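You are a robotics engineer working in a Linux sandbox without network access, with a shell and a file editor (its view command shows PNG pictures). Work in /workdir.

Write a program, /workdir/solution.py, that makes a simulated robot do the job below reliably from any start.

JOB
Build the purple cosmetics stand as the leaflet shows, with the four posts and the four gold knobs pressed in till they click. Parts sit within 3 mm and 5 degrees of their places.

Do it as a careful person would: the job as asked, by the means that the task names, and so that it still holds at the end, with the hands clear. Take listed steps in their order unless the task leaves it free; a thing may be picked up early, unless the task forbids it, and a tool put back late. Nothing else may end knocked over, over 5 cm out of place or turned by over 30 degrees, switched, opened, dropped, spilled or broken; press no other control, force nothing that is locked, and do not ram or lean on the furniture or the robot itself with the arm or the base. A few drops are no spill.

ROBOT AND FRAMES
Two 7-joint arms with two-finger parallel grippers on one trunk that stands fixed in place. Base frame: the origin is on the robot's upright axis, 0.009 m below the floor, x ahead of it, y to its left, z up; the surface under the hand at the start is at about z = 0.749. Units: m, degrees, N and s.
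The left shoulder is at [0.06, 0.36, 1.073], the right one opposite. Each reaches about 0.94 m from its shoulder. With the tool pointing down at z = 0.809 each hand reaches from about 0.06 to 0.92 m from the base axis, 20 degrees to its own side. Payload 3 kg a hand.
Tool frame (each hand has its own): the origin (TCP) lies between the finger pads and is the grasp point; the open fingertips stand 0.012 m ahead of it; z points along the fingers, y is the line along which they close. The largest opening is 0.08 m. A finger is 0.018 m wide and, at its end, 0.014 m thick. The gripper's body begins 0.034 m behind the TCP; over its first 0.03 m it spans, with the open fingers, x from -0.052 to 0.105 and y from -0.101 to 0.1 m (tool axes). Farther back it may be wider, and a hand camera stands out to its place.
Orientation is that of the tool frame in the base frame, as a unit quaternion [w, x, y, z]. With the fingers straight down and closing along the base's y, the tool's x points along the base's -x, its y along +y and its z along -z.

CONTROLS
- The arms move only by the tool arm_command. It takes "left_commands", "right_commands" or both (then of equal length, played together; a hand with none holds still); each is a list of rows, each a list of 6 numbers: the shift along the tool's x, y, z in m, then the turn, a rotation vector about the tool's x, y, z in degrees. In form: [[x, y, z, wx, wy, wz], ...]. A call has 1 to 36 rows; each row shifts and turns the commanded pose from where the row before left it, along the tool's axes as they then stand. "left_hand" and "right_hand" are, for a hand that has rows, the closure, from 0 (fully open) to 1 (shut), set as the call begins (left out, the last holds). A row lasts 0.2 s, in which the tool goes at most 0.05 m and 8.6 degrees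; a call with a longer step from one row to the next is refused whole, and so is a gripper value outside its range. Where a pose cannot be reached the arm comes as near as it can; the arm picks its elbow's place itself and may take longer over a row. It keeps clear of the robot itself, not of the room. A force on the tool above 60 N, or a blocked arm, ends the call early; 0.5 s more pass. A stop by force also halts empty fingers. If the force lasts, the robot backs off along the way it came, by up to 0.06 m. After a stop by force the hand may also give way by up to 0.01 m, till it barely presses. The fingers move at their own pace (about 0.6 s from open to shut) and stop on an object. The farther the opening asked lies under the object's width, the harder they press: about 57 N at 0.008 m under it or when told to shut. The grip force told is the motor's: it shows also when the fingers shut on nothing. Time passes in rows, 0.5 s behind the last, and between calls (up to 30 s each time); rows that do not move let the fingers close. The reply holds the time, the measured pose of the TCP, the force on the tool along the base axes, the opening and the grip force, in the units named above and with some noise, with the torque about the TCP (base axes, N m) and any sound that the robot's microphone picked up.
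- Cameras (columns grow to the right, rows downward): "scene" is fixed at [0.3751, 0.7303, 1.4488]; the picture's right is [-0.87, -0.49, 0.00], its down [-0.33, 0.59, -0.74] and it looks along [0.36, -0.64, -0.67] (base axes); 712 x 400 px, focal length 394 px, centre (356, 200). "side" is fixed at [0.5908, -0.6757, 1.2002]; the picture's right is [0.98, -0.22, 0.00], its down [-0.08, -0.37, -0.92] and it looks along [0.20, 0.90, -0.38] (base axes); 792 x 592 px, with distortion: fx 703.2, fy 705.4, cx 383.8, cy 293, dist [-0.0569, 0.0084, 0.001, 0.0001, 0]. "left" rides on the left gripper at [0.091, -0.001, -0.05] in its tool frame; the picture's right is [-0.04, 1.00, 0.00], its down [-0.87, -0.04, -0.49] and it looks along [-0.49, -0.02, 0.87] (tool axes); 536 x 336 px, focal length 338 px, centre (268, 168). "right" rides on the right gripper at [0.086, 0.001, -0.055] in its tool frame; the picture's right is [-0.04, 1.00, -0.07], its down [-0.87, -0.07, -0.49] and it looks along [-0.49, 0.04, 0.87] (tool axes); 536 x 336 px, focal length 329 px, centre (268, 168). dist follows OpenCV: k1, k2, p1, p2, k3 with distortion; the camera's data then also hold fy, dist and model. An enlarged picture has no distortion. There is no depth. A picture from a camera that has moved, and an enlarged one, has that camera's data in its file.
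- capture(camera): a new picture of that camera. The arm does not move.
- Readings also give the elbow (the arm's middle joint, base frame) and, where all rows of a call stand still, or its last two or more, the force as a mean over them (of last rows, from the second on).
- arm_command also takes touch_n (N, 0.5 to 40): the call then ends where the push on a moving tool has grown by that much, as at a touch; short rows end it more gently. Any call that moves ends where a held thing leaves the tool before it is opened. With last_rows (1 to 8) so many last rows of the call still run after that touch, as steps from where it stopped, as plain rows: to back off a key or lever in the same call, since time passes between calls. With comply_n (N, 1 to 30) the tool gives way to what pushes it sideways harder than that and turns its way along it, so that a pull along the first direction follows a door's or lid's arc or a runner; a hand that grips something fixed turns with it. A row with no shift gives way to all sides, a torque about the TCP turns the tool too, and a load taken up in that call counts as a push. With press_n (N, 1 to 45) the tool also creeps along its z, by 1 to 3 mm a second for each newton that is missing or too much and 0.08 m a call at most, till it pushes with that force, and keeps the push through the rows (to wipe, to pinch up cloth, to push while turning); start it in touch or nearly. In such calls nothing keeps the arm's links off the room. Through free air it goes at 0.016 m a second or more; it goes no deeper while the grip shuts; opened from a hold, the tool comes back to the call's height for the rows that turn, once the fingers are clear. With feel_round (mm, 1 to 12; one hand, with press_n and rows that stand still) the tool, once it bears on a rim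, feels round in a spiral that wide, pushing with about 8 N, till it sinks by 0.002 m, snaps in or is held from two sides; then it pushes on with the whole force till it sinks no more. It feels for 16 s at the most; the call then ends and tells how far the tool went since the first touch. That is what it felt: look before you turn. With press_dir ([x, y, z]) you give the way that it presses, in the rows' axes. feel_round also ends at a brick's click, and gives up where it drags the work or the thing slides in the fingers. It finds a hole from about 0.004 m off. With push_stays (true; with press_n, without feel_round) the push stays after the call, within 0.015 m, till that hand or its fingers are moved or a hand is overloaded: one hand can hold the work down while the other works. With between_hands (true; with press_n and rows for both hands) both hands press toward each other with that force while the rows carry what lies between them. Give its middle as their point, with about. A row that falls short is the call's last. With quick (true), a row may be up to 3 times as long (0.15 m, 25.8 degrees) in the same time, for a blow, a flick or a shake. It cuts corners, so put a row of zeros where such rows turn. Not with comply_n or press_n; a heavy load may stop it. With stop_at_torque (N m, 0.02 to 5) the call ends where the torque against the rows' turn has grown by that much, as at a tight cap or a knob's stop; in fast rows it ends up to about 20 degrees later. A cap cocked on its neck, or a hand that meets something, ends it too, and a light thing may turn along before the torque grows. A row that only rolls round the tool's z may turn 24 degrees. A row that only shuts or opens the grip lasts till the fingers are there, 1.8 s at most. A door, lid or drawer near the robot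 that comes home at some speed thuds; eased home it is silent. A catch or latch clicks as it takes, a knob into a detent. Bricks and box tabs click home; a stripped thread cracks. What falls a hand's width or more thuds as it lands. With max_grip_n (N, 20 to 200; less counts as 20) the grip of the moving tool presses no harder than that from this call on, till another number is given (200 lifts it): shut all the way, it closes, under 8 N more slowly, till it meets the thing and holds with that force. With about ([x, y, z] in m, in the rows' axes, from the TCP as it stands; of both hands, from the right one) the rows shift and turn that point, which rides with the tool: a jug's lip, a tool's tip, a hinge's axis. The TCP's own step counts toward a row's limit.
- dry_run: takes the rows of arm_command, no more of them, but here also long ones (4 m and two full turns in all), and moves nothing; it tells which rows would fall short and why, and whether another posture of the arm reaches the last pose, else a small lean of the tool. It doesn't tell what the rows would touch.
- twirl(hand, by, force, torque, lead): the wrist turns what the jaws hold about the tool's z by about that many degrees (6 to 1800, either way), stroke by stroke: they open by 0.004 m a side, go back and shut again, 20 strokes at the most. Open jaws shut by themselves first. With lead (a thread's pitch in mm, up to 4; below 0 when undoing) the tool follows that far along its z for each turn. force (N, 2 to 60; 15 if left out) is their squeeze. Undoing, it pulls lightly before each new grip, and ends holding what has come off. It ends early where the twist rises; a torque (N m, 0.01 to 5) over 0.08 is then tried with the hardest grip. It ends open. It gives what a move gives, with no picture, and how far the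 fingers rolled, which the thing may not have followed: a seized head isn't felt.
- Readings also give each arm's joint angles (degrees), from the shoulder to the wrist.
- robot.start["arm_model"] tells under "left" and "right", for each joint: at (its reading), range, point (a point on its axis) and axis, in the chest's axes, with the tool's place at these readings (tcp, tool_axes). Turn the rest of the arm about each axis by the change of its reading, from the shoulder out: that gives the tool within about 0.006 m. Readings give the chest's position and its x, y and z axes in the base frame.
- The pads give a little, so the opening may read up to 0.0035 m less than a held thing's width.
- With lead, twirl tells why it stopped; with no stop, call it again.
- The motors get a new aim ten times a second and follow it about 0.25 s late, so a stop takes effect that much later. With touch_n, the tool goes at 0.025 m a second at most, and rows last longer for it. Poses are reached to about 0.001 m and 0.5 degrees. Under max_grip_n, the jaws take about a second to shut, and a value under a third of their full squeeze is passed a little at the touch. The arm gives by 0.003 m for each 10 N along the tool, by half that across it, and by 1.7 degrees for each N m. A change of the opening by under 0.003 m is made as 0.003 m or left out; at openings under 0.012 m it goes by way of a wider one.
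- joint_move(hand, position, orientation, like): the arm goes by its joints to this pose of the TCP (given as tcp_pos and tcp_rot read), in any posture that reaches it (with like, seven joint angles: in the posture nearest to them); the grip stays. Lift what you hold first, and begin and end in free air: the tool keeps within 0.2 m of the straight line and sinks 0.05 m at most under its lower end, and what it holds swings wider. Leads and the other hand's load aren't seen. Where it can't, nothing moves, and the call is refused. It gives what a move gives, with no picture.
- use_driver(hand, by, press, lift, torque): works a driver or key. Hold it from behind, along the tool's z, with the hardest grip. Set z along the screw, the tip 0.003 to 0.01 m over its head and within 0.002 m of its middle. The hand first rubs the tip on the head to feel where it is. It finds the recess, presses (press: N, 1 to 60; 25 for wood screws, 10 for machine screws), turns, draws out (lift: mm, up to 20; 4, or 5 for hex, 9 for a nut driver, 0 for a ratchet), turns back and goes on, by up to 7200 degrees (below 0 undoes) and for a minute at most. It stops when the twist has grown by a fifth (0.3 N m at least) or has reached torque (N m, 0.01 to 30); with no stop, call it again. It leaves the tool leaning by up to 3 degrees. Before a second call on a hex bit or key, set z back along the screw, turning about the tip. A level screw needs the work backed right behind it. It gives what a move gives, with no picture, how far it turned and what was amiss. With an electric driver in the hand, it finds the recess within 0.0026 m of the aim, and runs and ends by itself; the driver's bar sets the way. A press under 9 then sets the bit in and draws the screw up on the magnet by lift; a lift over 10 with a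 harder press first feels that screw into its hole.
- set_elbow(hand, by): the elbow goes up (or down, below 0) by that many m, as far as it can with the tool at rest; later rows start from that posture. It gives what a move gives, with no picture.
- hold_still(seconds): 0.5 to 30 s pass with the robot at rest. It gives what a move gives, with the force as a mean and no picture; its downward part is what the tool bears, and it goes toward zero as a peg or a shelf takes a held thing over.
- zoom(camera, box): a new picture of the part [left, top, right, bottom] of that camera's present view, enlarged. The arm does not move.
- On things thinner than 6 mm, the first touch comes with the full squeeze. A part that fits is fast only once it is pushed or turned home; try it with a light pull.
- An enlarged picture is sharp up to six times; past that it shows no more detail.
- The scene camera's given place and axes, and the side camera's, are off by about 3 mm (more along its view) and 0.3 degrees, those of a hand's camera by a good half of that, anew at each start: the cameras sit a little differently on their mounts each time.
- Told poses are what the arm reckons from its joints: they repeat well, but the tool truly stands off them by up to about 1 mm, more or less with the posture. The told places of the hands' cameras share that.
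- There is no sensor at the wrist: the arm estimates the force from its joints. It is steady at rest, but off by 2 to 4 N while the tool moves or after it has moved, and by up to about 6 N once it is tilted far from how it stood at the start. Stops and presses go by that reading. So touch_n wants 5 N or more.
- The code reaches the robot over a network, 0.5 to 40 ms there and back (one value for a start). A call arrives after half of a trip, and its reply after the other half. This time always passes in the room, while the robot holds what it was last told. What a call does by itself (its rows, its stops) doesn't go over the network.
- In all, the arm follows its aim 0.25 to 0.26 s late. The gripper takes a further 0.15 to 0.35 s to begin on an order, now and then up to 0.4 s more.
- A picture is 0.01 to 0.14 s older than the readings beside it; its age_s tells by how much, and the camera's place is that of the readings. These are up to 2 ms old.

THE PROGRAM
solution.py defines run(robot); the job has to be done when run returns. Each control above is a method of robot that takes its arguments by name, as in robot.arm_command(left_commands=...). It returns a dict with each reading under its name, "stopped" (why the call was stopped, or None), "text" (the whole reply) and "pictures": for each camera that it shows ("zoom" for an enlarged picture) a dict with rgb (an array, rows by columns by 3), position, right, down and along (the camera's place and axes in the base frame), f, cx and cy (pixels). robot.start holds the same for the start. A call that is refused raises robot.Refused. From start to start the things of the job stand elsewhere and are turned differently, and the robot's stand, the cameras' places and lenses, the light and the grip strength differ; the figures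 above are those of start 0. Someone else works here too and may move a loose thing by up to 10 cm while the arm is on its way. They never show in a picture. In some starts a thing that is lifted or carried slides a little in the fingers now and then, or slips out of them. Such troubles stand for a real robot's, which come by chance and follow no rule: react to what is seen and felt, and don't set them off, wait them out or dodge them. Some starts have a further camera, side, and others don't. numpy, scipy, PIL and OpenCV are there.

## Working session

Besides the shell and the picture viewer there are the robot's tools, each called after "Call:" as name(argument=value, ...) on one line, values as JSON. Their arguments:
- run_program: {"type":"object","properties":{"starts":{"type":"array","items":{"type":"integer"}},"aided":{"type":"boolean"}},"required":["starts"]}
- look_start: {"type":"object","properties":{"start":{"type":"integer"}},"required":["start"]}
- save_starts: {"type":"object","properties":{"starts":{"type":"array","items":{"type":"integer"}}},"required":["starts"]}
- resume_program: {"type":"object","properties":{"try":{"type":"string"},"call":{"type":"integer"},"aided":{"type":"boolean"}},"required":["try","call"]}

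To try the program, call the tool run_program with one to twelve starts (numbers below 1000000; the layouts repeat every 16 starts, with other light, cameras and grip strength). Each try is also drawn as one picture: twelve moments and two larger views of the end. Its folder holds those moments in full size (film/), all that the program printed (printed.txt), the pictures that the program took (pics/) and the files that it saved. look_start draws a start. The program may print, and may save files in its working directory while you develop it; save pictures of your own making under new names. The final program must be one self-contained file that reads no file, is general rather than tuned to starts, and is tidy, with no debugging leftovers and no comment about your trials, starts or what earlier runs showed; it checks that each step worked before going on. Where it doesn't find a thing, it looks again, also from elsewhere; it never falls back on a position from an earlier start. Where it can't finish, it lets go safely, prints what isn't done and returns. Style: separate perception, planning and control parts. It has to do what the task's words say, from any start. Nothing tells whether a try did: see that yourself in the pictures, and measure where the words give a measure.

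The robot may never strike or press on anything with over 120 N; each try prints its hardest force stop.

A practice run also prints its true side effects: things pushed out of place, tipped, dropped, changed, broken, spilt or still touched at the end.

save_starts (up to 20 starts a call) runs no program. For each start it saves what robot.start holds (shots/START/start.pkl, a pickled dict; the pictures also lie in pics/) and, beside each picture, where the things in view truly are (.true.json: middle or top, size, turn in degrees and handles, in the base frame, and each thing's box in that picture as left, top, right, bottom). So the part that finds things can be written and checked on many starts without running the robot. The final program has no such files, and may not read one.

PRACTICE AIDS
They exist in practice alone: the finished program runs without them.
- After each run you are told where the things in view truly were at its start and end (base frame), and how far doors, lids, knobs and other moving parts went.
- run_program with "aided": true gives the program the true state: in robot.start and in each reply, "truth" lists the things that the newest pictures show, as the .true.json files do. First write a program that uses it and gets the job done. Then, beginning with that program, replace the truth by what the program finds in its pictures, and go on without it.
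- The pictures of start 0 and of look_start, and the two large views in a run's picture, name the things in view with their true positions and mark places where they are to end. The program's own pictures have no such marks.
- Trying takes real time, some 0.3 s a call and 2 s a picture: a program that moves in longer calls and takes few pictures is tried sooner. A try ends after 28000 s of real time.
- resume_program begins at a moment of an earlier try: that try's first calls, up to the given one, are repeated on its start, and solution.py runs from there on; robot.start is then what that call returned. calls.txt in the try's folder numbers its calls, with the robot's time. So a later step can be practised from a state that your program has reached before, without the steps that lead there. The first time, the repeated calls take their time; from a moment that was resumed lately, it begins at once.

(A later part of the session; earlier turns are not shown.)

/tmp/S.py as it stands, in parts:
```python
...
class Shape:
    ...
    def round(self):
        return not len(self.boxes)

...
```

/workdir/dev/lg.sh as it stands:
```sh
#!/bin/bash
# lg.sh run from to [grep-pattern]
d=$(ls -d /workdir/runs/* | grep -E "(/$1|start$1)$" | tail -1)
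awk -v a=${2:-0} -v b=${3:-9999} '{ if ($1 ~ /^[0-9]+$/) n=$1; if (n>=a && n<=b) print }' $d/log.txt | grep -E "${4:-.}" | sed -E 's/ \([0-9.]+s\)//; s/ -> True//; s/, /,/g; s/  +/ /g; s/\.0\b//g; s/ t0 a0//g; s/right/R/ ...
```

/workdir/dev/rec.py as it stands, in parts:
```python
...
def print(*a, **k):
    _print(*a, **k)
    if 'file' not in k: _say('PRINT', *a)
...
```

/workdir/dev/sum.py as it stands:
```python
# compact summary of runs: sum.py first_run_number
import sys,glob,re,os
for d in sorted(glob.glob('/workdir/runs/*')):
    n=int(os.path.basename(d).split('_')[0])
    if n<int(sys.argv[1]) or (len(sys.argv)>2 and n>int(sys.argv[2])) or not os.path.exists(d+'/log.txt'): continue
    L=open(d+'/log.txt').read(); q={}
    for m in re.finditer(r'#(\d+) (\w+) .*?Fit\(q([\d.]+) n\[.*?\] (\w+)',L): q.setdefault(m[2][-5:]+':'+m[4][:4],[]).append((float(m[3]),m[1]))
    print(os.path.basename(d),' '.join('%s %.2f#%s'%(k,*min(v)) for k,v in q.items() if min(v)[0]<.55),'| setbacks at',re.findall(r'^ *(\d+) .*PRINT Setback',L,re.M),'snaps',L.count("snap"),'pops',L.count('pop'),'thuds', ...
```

View /workdir/runs/044_start4811/film.png

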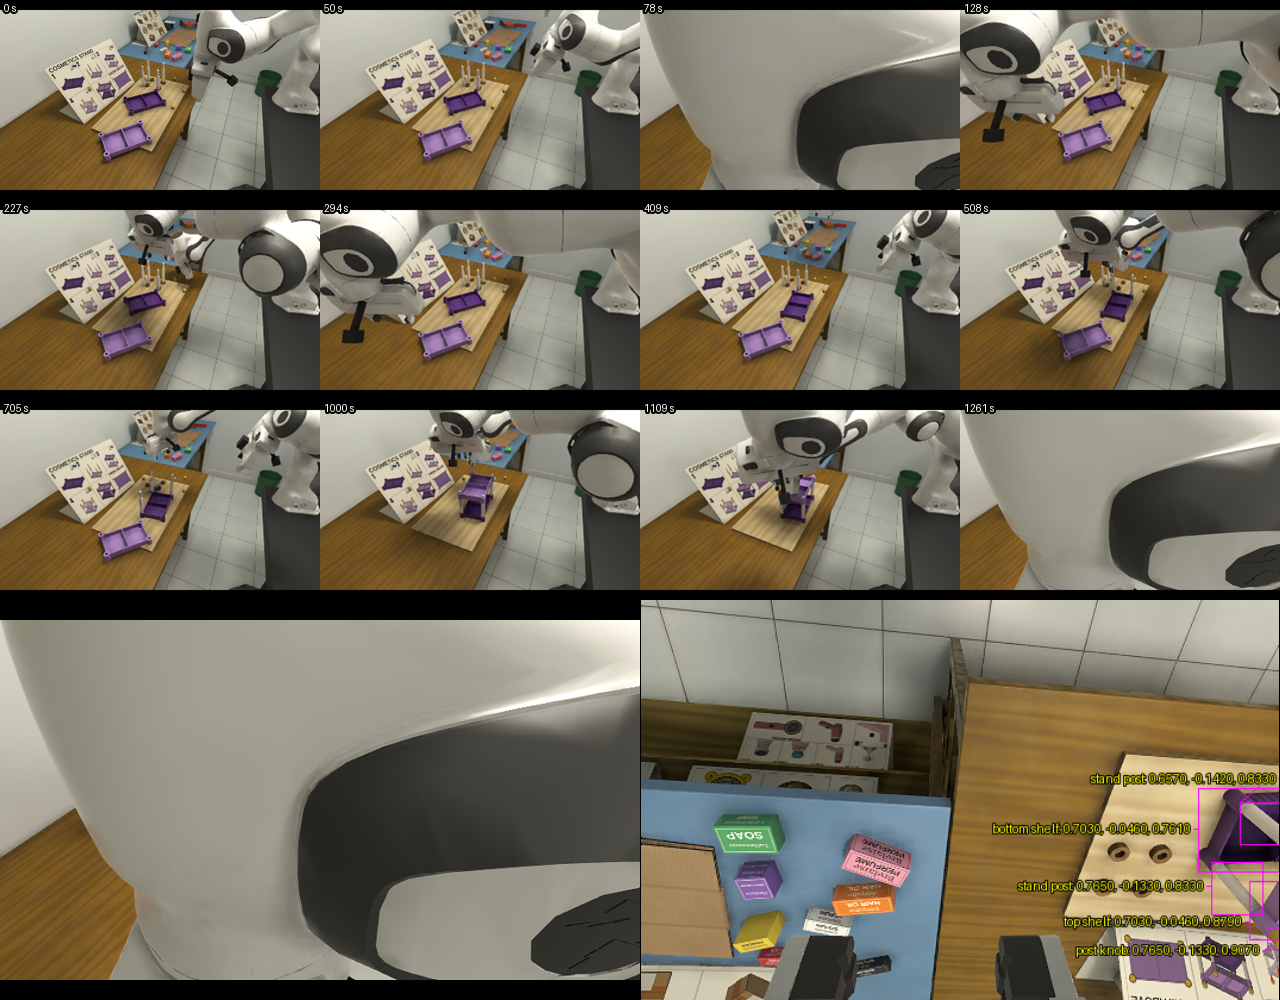

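```bash
cd /workdir; python dev/sum.py 44
```

```text
044_start4805 _hand:knob 0.48#58 | setbacks at [] snaps 8 pops 0 thuds 0 feel 0 tip 0 setdown 0 cpu ['88']
044_start4806 track:bott 0.52#66 | setbacks at ['170'] snaps 8 pops 0 thuds 0 feel 1 tip 0 setdown 1 cpu ['125']
044_start4807  | setbacks at ['108'] snaps 8 pops 0 thuds 0 feel 1 tip 0 setdown 0 cpu ['96']
044_start4808 track:bott 0.54#49 _hand:knob 0.50#84 | setbacks at [] snaps 8 pops 0 thuds 0 feel 0 tip 0 setdown 1 cpu ['113']
044_start4809 track:bott 0.50#59 _hand:knob 0.49#82 | setbacks at [] snaps 8 pops 0 thuds 0 feel 0 tip 0 setdown 1 cpu ['105']
044_start4810  | setbacks at [] snaps 8 pops 0 thuds 0 feel 0 tip 1 setdown 0 cpu ['88']
044_start4811 _hand:knob 0.52#138 | setbacks at ['145', '265', '289', '372'] snaps 8 pops 0 thuds 0 feel 0 tip 2 setdown 2 cpu ['247']
044_start4812 _hand:knob 0.54#66 | setbacks at [] snaps 8 pops 0 thuds 0 feel 1 tip 1 setdown 0 cpu ['92']
044_start4813 _hand:knob 0.53#82 | setbacks at ['138', '320'] snaps 8 pops 0 thuds 1 feel 0 tip 1 setdown 1 cpu ['206']
044_start4814  | setbacks at [] snaps 8 pops 0 thuds 0 feel 0 tip 0 setdown 1 cpu ['115']
044_start4815  | setbacks at ['327'] snaps 8 pops 0 thuds 0 feel 1 tip 0 setdown 1 cpu ['129']
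```

```bash
cd /workdir; cat src/d_motion.py; cat dev/ev.py; W=220 dev/lg.sh 044_start4815 310 345 | head -70
```

```text
# ======================================================================================================
# Planning: reach, clearance and paths
# ======================================================================================================

DOWN = np.diag([-1.0, 1, -1, 1])        # fingers straight down, closing along y
AT_TOOL = np.eye(4)                     # the tool's pose in its own frame
ELBOW_UP = np.array([0, 20, 0, 100, 0, 60, 0]) * DEG
# Joint angles within which the arm keeps its elbow up, and those where it is also far from any singular posture.
WORKING_RANGE = np.array([(-99, 99), (-69, 99), (-99, 99), (29, 169), (-119, 119), (-8, 169), (-360, 360)]) * DEG
EASY_RANGE = np.array([(-60, 60), (-30, 60), (-60, 60), (72, 130), (-80, 80), (44, 130), (-360, 360)]) * DEG
TRAVEL_MARGIN = 0.024       # beside and under a travelling hand
SLIDE_MARGIN = {POST: 0.032, KNOB: 0.008, BOTTOM: 0.02, TOP: 0.02}      # more under a load, which may slide down
ARM_MARGIN = 0.02           # between the two arms
LIMB_RADIUS = 0.06          # of the balls that stand for the forearm


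def tool_pose(way):
    """The pose for way = (x, y, z, lean as a rotation vector, yaw)."""
    return shift(way[..., :3]) @ turn(way[..., 3:6]) @ turn(Z, way[..., 6]) @ DOWN


def lean_of(pose):
    return np.arccos(np.clip(-pose[..., 2, 2], -1, 1))


class Kinematics:
    """One arm, with its elbow up."""

    def __init__(self, model, chest, tool):
        self.points = apply(chest, model["point"])
        self.axes = unit(np.array(model["axis"]) @ chest[:3, :3].T)
        self.readings, self.limits, self.tool = np.radians(model["at"]), np.radians(model["range"]), tool
        self.wrist_sense = -np.sign(self.axes[6] @ tool[:3, 2])
        self.shoulder = self.points[0]
        self.parking = shift(self.shoulder + (0.42, 0.2 * np.sign(self.shoulder[1]), 0.05)) @ DOWN
        self.other_parked = self.envelope(self.parking[None])[0] * (1, -1, 1, 1, 1)
        self.shunned = []       # tool poses with which a step has failed

    def easy_yaw(self, position):
        """The yaw at which the last joint is in the middle of its range."""
        return bearing(position - self.shoulder) + self.wrist_sense * self.limits[6].mean()

    def way(self, pose):
        """The inverse of tool_pose, with the yaw that the wrist can take."""
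        lean = swing(-Z, pose[..., :3, 2])
        easy = self.easy_yaw(origin(pose))
        yaw = easy + wrap(bearing(-(turn(-lean) @ pose)[..., :3, 0]) - easy)
        return np.concatenate([origin(pose), lean, yaw[..., None]], -1)

    def forward(self, joints):
        """For rows of joint angles: the tool's poses, and the joints' points and axes."""
        motion, points, axes = np.tile(np.eye(4), (len(joints), 1, 1)), [], []
        for point, axis, angle in zip(self.points, self.axes, (joints - self.readings).T):
            points.append(motion[:, :3, :3] @ point + origin(motion))
            axes.append(motion[:, :3, :3] @ axis)
            motion = motion @ about(point, turn(axis, angle))
        return motion @ self.tool, np.stack(points, 1), np.stack(axes, 1)

    def solve(self, poses):
        """Joint angles for the poses, and whether the poses are met."""
        azimuth = bearing(origin(poses) - self.shoulder)
        joints = np.tile(ELBOW_UP, (len(poses), 1))
        joints[:, 0] = azimuth * np.sign(self.axes[0, 2])
        joints[:, 6] = (self.way(poses)[:, 6] - azimuth) * self.wrist_sense
        for _ in range(12):
            tool, points, axes = self.forward(joints)
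            error = np.hstack([origin(poses) - origin(tool), 0.3 * rotvec(poses @ inverse(tool))])
            if norm(error).max() < 0.2 * MM:
                break
            rates = np.concatenate([np.cross(axes, origin(tool)[:, None] - points), 0.3 * axes], -1)
            rates[:, 2] = 0
            step = rates @ np.linalg.solve(np.swapaxes(rates, 1, 2) @ rates + 1e-4 * np.eye(6), error[..., None])
            joints += step[..., 0] / np.maximum(1, np.abs(step).max(1) / 0.5)
        return joints, norm(error) < MM

    def strain(self, poses, spare=4 * DEG):
        """How awkward each pose is: 0 where it is easy, inf where a joint would have less than this angle to spare."""
        def room(ranges, from_limits):
            low, high = np.clip(ranges, self.limits[:, :1] + from_limits, self.limits[:, 1:] - from_limits).T
            return np.minimum(joints - low, high - joints).min(1)

        joints, met = self.solve(poses)
        beyond = np.maximum(0, -room(EASY_RANGE, 42 * DEG) / (30 * DEG))
        return np.where(met & (room(WORKING_RANGE, 5 * DEG) > spare), beyond ** 2 * np.maximum(1, beyond), np.inf)

    def limb(self, poses):
        """Per pose, the centres of balls that cover the forearm from the elbow on; it widens toward the wrist."""
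        _, points, axes = self.forward(self.solve(poses)[0])
        elbow, wrist, across = points[:, None, 3], points[:, None, 4], axes[:, None, 5]
        along, aside = grid(np.linspace(0, 1, 7), [-0.07, 0, 0.07]).T[..., None]
        return elbow + along * (wrist - elbow) + aside * along ** 2 * across

    def envelope(self, poses):
        """Per pose, the space of the forearm and the hand, and that which they need to rise to parking height.

        It is given as upright capsules: (x, y, z) of the lower end, radius, length.
        """
        limb = self.limb(poses)
        on_hand = np.array([(0, 0, -260, 60), (0, 0, -205, 70), (0, 0, -140, 60), (0, 70, -80, 62), (0, -70, -80, 62),
                            (0, 0, -80, 62), (0, 0, -20, 50), (95, 0, -62, 40)]) * MM
        radii = np.concatenate([np.full(limb.shape[1], LIMB_RADIUS), on_hand[:, 3]])
        lengths = np.maximum(0, origin(self.parking - poses)[:, 2:])
        return np.dstack([np.hstack([limb, apply(poses, on_hand[:, :3])]), *np.broadcast_arrays(radii, lengths)])


def gap_between(envelopes, other):
    """For each envelope, its least distance from the other one."""
    apart = envelopes[..., None, :3] - other[:, :3]
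    apart[..., 2] -= np.clip(apart[..., 2], -envelopes[..., None, 4], other[:, 4])
    return (norm(apart) - envelopes[..., None, 3] - other[:, 3]).min((-1, -2))


class Terrain:
    """The height of all that is on the table, as a map. What is clear of it can also rise straight up."""
    CELL, CORNER, CELLS = 2 * MM, np.array([0.1, -1.0]), (600, 1000)

    def __init__(self, height):
        self.height = np.broadcast_to(height, self.CELLS).astype(np.float32)
        self.widened = {}

    @classmethod
    def places(cls):
        return (grid(*map(range, cls.CELLS), [0]) * cls.CELL + (*cls.CORNER, 0)).reshape(*cls.CELLS, 3)

    @classmethod
    def cells(cls, points):
        return tuple(np.clip(np.rint((points[..., k] - cls.CORNER[k]) / cls.CELL).astype(int), 0, cls.CELLS[k] - 1)
                     for k in (0, 1))

    def with_bodies(self, bodies):
        terrain = Terrain(self.height)
        for body in bodies:
            points = body.at(body.shape.surface(1.3 * MM))
            np.maximum.at(terrain.height, self.cells(points), points[:, 2].astype(np.float32))
        return terrain

    def headroom(self, points, margin):
        """How high each set of points is over the highest thing within a margin around it."""
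        if margin not in self.widened:
            steps = span(margin + self.CELL / 2, self.CELL)
            disc = np.hypot(*np.meshgrid(steps, steps)) <= margin + self.CELL / 2
            self.widened[margin] = cv2.dilate(self.height, disc.astype(np.uint8))
        return (points[..., 2] - self.widened[margin][self.cells(points)]).min(-1)


def terrain_of(scene, *without):
    """The scene as a terrain. The next tables, far beyond the board's ends, count as crowded."""
    places = Terrain.places()
    beyond = np.abs(scene.board.local(places)[..., 0]) * scene.board.scale > 0.54
    return Terrain(ground(scene.board, places) + 0.275 * beyond).with_bodies(scene.bodies(*without))


def limb_underside(kinematics, poses):
    """Per pose, points on the underside of the forearm."""
    around, down = grid(range(0, 360, 30), [0, 30, 55, 80]).T * DEG
    underside = LIMB_RADIUS * (heading(around) * np.cos(down)[:, None] - np.sin(down)[:, None] * Z)
    return (kinematics.limb(poses)[:, :, None] + underside).reshape(len(poses), -1, 3)


def limb_room(kinematics, poses, terrain):
    """How high the forearm is over the terrain for each pose."""
    return terrain.headroom(limb_underside(kinematics, poses), 14 * MM)


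def lift_needed(kinematics, poses, opening, load, terrain, margin=TRAVEL_MARGIN):
    """How far over each pose the tool has to be to travel, with this margin to the sides."""
    rooms = [limb_room(kinematics, poses, terrain), terrain.headroom(apply(poses, hand(AT_TOOL, opening).skin), margin)]
    if load:
        rooms.append(terrain.headroom(apply(poses, load.skin), margin) - SLIDE_MARGIN[load.shape])
    return np.maximum(0, TRAVEL_MARGIN - np.min(rooms, 0))


def rising_strain(kinematics, poses, opening, load, terrain):
    """How awkward it is to rise from each pose till the tool is free to travel."""
    lifts = lift_needed(kinematics, poses, opening, load, terrain)[:, None] + 0.01
    return kinematics.strain(shift(lifts * Z) @ poses, spare=2 * DEG)


def route(arm, goal, terrain, other_arm):
    """Ways (see tool_pose) from straight over the tool to straight over the goal, or None if there are none.

    They may begin out of the working range or too near the other arm, but do not lead there.
    """
    kinematics, start = arm.kinematics, arm.pose
    first, last = kinematics.way(start), kinematics.way(goal)
    length = norm((last - first)[:3]) + 0.13 * norm((last - first)[3:])
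    share = np.linspace(0, 1, 4 + int(length / 0.01))[:, None]
    if gap_between(kinematics.envelope(goal[None]), other_arm)[0] < ARM_MARGIN:
        return None
    for margin in (TRAVEL_MARGIN, 0.008):
        options = []
        for bend in square(0.14, 0.07) * min(1, length / 0.3):
            ways = first + share * (last - first)
            ways[:, :3] += 4 * share * (1 - share) * bend
            needed = ways[:, 2] + lift_needed(kinematics, tool_pose(ways), arm.opening, arm.load, terrain, margin)
            hill = np.minimum(np.maximum.accumulate(needed), np.maximum.accumulate(needed[::-1])[::-1])
            ways[:, 2] = ndimage.uniform_filter1d(ndimage.maximum_filter1d(hill, 5), 5, mode="nearest")
            options.append((ways[:, 2].max() + 0.4 * norm(bend), ways))
        for _, ways in sorted(options, key=lambda option: option[0]):
            poses = tool_pose(ways)
            strain = kinematics.strain(poses, spare=0)
            strain = strain[np.isfinite(strain).argmax():]
            if strain.max() < max(strain[0], strain[-1], 1.2) + 1:
                gaps = gap_between(kinematics.envelope(np.concatenate([[start], poses])), other_arm)
                if np.all(gaps > np.minimum(np.maximum.accumulate(gaps), ARM_MARGIN) - 0.005):
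                    return ways
    return None
# unpack recorded events
from lib import *
import lib
class FakeLink:
    def __init__(s,start): s.readings=dict(start)
class Run:
    def __init__(s,run):
        c=[d for d in sorted(glob.glob('/workdir/runs/*')) if os.path.basename(d)==run or os.path.basename(d).endswith('start'+run)]
        s.dir=c[-1]; d=pickle.load(open(s.dir+'/events.pkl','rb')); s.events=d['events']; s.start=d['start']; s.pics={}; s.maps={}
    def un(s,x,memo):
        if isinstance(x,tuple) and x and isinstance(x[0],str):
            k=x[0]
            if k=='View':
                if x[2] not in s.pics: s.pics[x[2]]=np.ascontiguousarray(cv2.imread(s.dir+'/v%03d.png'%x[2])[...,::-1])
                v=View(x[1],s.pics[x[2]],x[3],x[4],x[5],s.un(x[6],{}),x[7]); v.no=x[2]; return v
            if k=='Shape':
                if x[1] in('hand','fingers'): return hand_shape(x[2],x[1]=='hand')
                return next(v for v in S.__dict__.values() if isinstance(v,Shape) and v.name==x[1])
            if k=='Body':
                key=(x[1][1],x[2].tobytes())
                if key not in memo: memo[key]=Body(s.un(x[1],memo),x[2],x[3])
                return memo[key]
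            if k=='Scene':
                p=[s.un(y,memo) for y in x[1:]]; return Scene(p[0],p[5] if len(p)>5 else s.leaflet(),*p[1:5])
            if k=='Goal': return Goal(*x[1:])
            if k=='Arm':
                a=Arm.__new__(Arm); a.side=x[1]; a.link=FakeLink(s.start)
                chest=shift(s.start['chest position']); chest[:3,:3]=np.transpose(s.start['chest axes'])
                a.kinematics=Kinematics(s.start['arm_model'][a.side],chest,a.pose)
                R=a.link.readings; R[a.side+'_tcp_pos']=origin(x[2]); R[a.side+'_tcp_rot']=np.roll(Rotation.from_matrix(x[2][:3,:3]).as_quat(),1); R[a.side+'_gripper_width']=x[3]
                a.load=s.un(x[4],memo); a.told_mount=x[5]; a.mount_error=np.eye(4); a.cast=View.cast
                a.lens=View(a.side,np.zeros((336,536,3),np.uint8),np.eye(4),335.,np.array([267.5,167.5])); return a
        if isinstance(x,list): return [s.un(y,memo) for y in x]
        return x
    def __getitem__(s,n):
        name,a,k=s.events[n]; memo={}
        return s.un(a,memo)
    def leaflet(s):
        if not hasattr(s,'lf'):
            a=next(e for e in s.events if e[0]=='find_stand')[1]; s.lf=find_leaflet(s.un(a[0],{}),s.un(a[1][1],{}),[])
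        return s.lf
    def kw(s,n): return {a:s.un(b,{}) for a,b in s.events[n][2].items()}
    def call(s,n): return getattr(S,s.events[n][0])(*s[n],**s.kw(n))
 310 607.9 . arm_command R [0.6959,-0.1726,0.9205] F [-3.6,-5.9,42.33] w 0.0205 41.5 {'heard': 'snap'}
 311 609.2 . arm_command R [0.696,-0.1726,0.9206] F [-1.2,0,2.7] w 0.0205 41.4 
 313 611.9 check_seat R 7
 315 614.6 travel L P[661.1,54,1122.2] l28.5 y-79.8
 316 614.6 #71 track top shelf@[662.4,-71,888.7] t0 a77.6 -> Fit(q0.62 n[85,76] top shelf@[662.7,-70.6,889] t0 a77.7)
 316 614.6 #72 refine Fit(q0.73 n[205,163] knob@[696.8,-172.4,915.6] t0.2 a-172.7) off [ 0.1 -0.3 -0.9] scale 0.9820
 316 614.6 #73 plan_transfer knob@[634.1,-339.8,765] -> Transfer(c0.35 R knob@[634.1,-339.8,765] hold[0,0,16] pitch15 op38 grasp P[634.1,-339.8,769.2] l15 y135 goal [736,8,904] seat 8)
 316 614.6 fetch Transfer(c0.35 R knob@[634.1,-339.8,765] hold[0,0,16] pitch15 op38 grasp P[634.1,-339.8,769.2] l15 y135 goal [736,8,904] seat 8)
 318 622 travel R P[645.1,-350.8,827.2] l15 y135
 319 622 #74 track knob@[634.1,-339.8,765] -> Fit(q0.73 n[214] knob@[634.1,-339.6,765] t0 a-160.7)
 320 623.6 travel R P[634.1,-339.6,769.2] l15 y135
 324 630.1 lower R P[634.1,-339.6,769.2] l15 y135 -> -0.0002
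 325 632.4 . arm_command R [0.6342,-0.3392,0.769] F [2.25,-1.97,1.45] w 0 33.1 
 326 633.5 . arm_command R [0.6342,-0.3392,0.769] F [2.25,-1.98,1.48] w 0 33.6 
 327 634.6 PRINT Setback: the R hand did not get hold of the knob.
 328 638.9 survey 
 330 647.6 travel R P[589,-266.4,1137.2] l5.7 y18.2
 333 653.9 travel L P[463,11.3,1177.7] l14.8 y-19.9
 335 659.6 travel R P[733.6,-552.2,1093] l18.7 y98.1
 337 665.1 travel L P[761.5,352.8,1088.5] l14.8 y-79.9
 338 665.1 #76 track board@[741,-98.1,746.4] t0 a-102.2 -> Fit(q0.90 n[268,256,204,192] board@[741,-97.9,746.4] t0 a-102.3)
 338 665.1 #77 find_leaflet board@[741,-97.9,746.4] t0 a-102.3 -> leaflet@[927.2,-219.8,743.2] t60.4 a-101.8
 338 665.1 #75 find_stand -> Scene(bottom shelf@[663.4,-71.4,768.9] t0 a77.9 seated[0,1,2,3,4,7] home[0,1,2,3,4,7]
 )
 338 665.1 #78 likely_knobs -> [780,-450,751] [748,-127,765] [653,-291,765] [663,235,769] [836,-94,748]
 338 665.1 inspect knob@[652.8,-291.5,765]
 339 672.4 travel R P[666.4,-341.8,983.8] l5.7 y98.2
 341 680.4 travel R P[622.8,-248.8,983.8] l5.7 y-61.8
 342 680.4 #79 fit_closely knob@[652.8,-291.5,765] board@[741,-97.9,746.4] t0 a-102.3 -> Fit(q0.79 n[260,236] knob@[652.4,-291,764.9] t0.1 a171.1)
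 342 680.4 -> knob@[652.4,-291,765]
 342 680.4 #80 plan_transfer knob@[652.4,-291,765] -> Transfer(c0.32 R knob@[652.4,-291,765] hold[0,0,16] pitch15 op38 grasp P[652.4,-291,769.2] l15 y120 goal [736,7,904] seat 8)
 342 680.4 fetch Transfer(c0.32 R knob@[652.4,-291,765] hold[0,0,16] pitch15 op38 grasp P[652.4,-291,769.2] l15 y120 goal [736,7,904] seat 8)
```

```bash
cd /workdir; python - <<'E'
import glob,pickle,numpy as np
sc=[];sd=[]
for f in sorted(glob.glob('shots/*/start.pkl')):
    d=pickle.load(open(f,'rb'))
    sc.append(d['pictures']['scene']['position'])
    if 'side' in d['pictures']: sd.append(d['pictures']['side']['position'])
print(len(sc),np.min(sc,0),np.max(sc,0)); print(np.round(sd,2))
E
cat src/f_control.py
```

```text
47 [ 0.0799 -1.3464  1.3527] [1.1561 0.9626 1.8477]
[[ 0.59 -0.68  1.2 ]
 [ 0.37 -1.12  1.31]
 [ 0.29  0.74  1.16]
 [ 0.11 -0.62  1.06]
 [-0.05 -0.69  1.1 ]
 [ 0.03 -1.06  1.26]
 [ 0.04 -1.4   1.58]
 [ 0.07  0.62  1.11]
 [ 0.46  0.74  1.17]
 [ 0.33 -1.03  1.2 ]
 [ 0.1   0.58  1.23]
 [ 0.1   0.62  1.19]
 [-0.09  0.9   1.36]
 [ 0.03 -0.97  1.25]
 [ 0.27 -0.66  1.24]
 [ 0.14 -0.7   1.09]
 [ 0.47  0.79  1.14]
 [ 0.6  -0.81  1.13]
 [-0.01  0.51  1.22]
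 [ 0.33 -0.8   1.17]
 [ 0.11  0.99  1.22]
 [ 0.49 -1.11  1.38]
 [ 0.2  -1.31  1.33]
 [ 0.22  0.7   1.25]
 [ 0.05  0.55  1.2 ]
 [-0.   -0.68  1.21]
 [-0.09  0.88  1.43]
 [ 0.07 -0.64  1.06]
 [ 0.14 -0.63  1.14]
 [-0.17 -1.24  1.54]
 [-0.21 -0.99  1.28]
 [ 0.28  0.81  1.1 ]
 [ 0.33 -0.86  1.08]
 [ 0.41 -1.06  1.35]
 [ 0.46  0.74  1.2 ]
 [-0.08 -1.32  1.5 ]
 [ 0.35 -0.87  1.21]
 [ 0.05  0.55  1.23]
 [ 0.36 -1.16  1.14]
 [-0.01 -0.95  1.24]
 [ 0.17  0.81  1.07]
 [-0.02 -1.01  1.21]
 [ 0.29  0.61  1.15]
 [ 0.11 -1.08  1.17]
 [ 0.49  0.55  1.2 ]
 [ 0.09  0.66  1.07]
 [ 0.28  0.74  1.1 ]]


# ======================================================================================================
# Control
# ======================================================================================================

FULL_OPENING = 0.08
STILL = [0.0] * 6
TOUCH_N = 9


class Setback(Exception):
    """A step did not go as planned."""


class Link:
    """Calls the robot, keeps its newest readings and counts the clicks heard; a pop is a click undone."""

    def __init__(self, robot):
        self.robot, self.readings, self.clicks = robot, dict(robot.start), 0

    def call(self, name, **arguments):
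        try:
            reply = getattr(self.robot, name)(**arguments)
        except self.robot.Refused as refusal:
            raise Setback(f"{name} was refused: {refusal}") from None
        self.readings.update(reply)
        heard = str(reply.get("heard"))
        self.clicks += heard.count("snap") + heard.count("click") - heard.count("pop")
        return reply


def camera_pose(picture):
    pose = shift(picture["position"])
    pose[:3, :3] = Rotation.from_matrix(np.transpose([picture[k] for k in ("right", "down", "along")])).as_matrix()
    return pose


class Arm:
    """One arm with its gripper and its camera."""

    def __init__(self, link, side):
        self.link, self.side = link, side
        chest = shift(link.readings["chest position"])
        chest[:3, :3] = np.transpose(link.readings["chest axes"])
        self.kinematics = Kinematics(link.readings["arm_model"][side], chest, self.pose)
        self.mount_error, self.cast = np.eye(4), View.cast
        self.lens = self.view_from(link.call("capture", camera=side)["pictures"][side])
        self.told_mount = inverse(self.pose) @ self.lens.pose
        self.load = None        # the body held, in the tool frame

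    def reading(self, name):
        return np.array(self.link.readings[f"{self.side}_{name}"])

    @property
    def pose(self):
        pose = shift(self.reading("tcp_pos"))
        pose[:3, :3] = Rotation.from_quat(np.roll(self.reading("tcp_rot"), -1)).as_matrix()
        return pose

    @property
    def opening(self):
        return float(self.reading("gripper_width"))

    @property
    def mount(self):
        return self.told_mount @ self.mount_error

    @property
    def envelope(self):
        return self.kinematics.envelope(self.pose[None])[0]

    # -- pictures

    def view_from(self, picture):
        return View(self.side, picture["rgb"], camera_pose(picture) @ self.mount_error, picture["f"],
                    np.array([picture["cx"], picture["cy"]]) - 0.5, cast=self.cast)

    def sight(self, pose):
        """What the camera would cover with the tool at this pose."""
        return replace(self.lens, pose=pose @ self.mount, screens=[fingers(pose, self.opening)])

    def picture(self, focus=None):
        """A new view: all that the camera covers, or enlarged to the focus points."""
        sight = self.sight(self.pose)
        if focus is None:
            picture = self.link.call("capture", camera=self.side)["pictures"][self.side]
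        else:
            size = np.array(sight.rgb.shape[1::-1])
            pixels = np.clip(sight.project(focus), 0, size)
            half = size / 2 * np.clip(np.max(np.ptp(pixels, axis=0) / size), 1 / 6, 1)
            middle = np.clip((pixels.min(0) + pixels.max(0)) / 2, half, size - half)
            box = np.rint([middle - half, middle + half]).astype(int).ravel().tolist()
            picture = self.link.call("zoom", camera=self.side, box=box)["pictures"]["zoom"]
        return replace(self.view_from(picture), screens=sight.screens)

    # -- moves

    def command(self, rows, **options):
        """Plays rows. Returns why they were stopped, or None."""
        rows = np.asarray(rows, float).tolist()
        stopped = self.link.call("arm_command", **{f"{self.side}_commands": rows}, **options)["stopped"]
        self.check_load(stopped)
        return stopped

    def check_load(self, stopped):
        if self.load and (f"({self.side} hand): the held thing left" in str(stopped) or self.opening < 1.5 * MM):
            name, self.load = self.load.shape.name, None
            raise Setback(f"the {name} slipped out of the {self.side} hand")

    def play(self, poses, still=0, **options):
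        """Goes through the poses, one to a row. Returns why it stopped short, or None."""
        steps = inverse(np.concatenate([[self.pose], poses[:-1]])) @ poses
        rows = np.hstack([origin(steps), np.degrees(rotvec(steps))]).tolist() + [STILL] * still
        for first in range(0, len(rows), 36):
            stopped = self.command(rows[first:first + 36], **options)
            if stopped:
                return stopped
        return None

    def follow(self, *legs, pace=0.03, **options):
        """Goes along legs of ways (see tool_pose), easing into and out of each. pace: metres to a row."""
        ways = []
        for leg in map(np.array, legs):
            steps = np.diff(leg, axis=0)
            rows = np.cumsum([0, *np.maximum(norm(steps[:, :3]) / pace,
                                             (norm(steps[:, 3:6]) + np.abs(steps[:, 6])) / (5.5 * DEG))])
            share = np.linspace(0, 1, int(rows[-1]) + 3)[1:]
            done = rows[-1] * share ** 2 * (3 - 2 * share)
            ways.append(np.column_stack([np.interp(done, rows, column) for column in leg.T]))
        return self.play(tool_pose(np.concatenate(ways)), **options)

    def glide(self, goal, **options):
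        return self.follow(self.kinematics.way(np.array([self.pose, goal])), **options)

    def off(self, goal):
        return pose_gap(self.pose, goal)

    def settle(self, goal, within=0.7 * MM):
        for _ in range(3):
            if within < self.off(goal) < 0.012:
                self.play(goal[None], still=1)
        if self.off(goal) > max(4 * MM, within):
            raise Setback(f"the {self.side} hand did not get where it was sent")

    def take_posture(self, joints):
        self.link.call("joint_move", hand=self.side, position=self.reading("tcp_pos").tolist(),
                       orientation=self.reading("tcp_rot").tolist(), like=np.degrees(joints).tolist())

    def open_to(self, opening):
        self.load = None
        for _ in range(3):
            self.command([STILL], **{f"{self.side}_hand": float(np.clip(1 - opening / FULL_OPENING, 0, 1))})
            if abs(self.opening - opening) < 0.0035:
                return
        raise Setback(f"the {self.side} hand's fingers do not go where they are sent")

    def grip(self):
        """Shuts gently, then firmly."""
        for force, rows in ((20, 1), (200, 3)):
            self.command([STILL] * rows, max_grip_n=force, **{f"{self.side}_hand": 1.0})

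    def force(self):
        """The mean force on the tool at rest."""
        self.command([STILL] * 2)
        return self.reading("mean force")

    # -- moves into touch

    def height_over(self, pose):
        return origin(self.pose)[2] - origin(pose)[2]

    def lower(self, goal):
        """Goes straight down to the goal, or till something is touched. Returns the height that is left."""
        self.settle(shift(self.height_over(goal) * Z) @ goal)
        if self.height_over(goal) > 0.07 and not self.glide(shift(0.045 * Z) @ goal, pace=0.01, touch_n=TOUCH_N):
            self.settle(shift(0.045 * Z) @ goal)
        self.glide(goal, pace=0.003, touch_n=TOUCH_N)
        return self.height_over(goal)

    def feel_for_hole(self):
        down = (self.pose[:3, :3].T @ -Z).tolist()
        self.command([STILL] * 3, press_n=10, press_dir=down, feel_round=5)

    def press(self, unloaded, limit, floor):
        """Pushes straight down, ever harder, till a click, the force limit or the floor height; then lets up.

        The arm gives under the load, so each step also takes back how far the tool has strayed.
        """
        start, clicks = self.pose, self.link.clicks
        commanded, push = start, 0
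        for _ in range(30):
            if self.link.clicks > clicks or push > limit or origin(self.pose)[2] < floor:
                break
            aim = shift((self.height_over(start) - (0.003 if push < limit - 8 else 0.002)) * Z) @ start
            commanded = commanded @ inverse(self.pose) @ aim
            if self.play(aim[None], still=2):
                commanded = self.pose
                break
            push = (self.reading("mean force") - unloaded)[2]
        self.glide(self.pose @ inverse(commanded) @ self.pose, pace=0.01)
```

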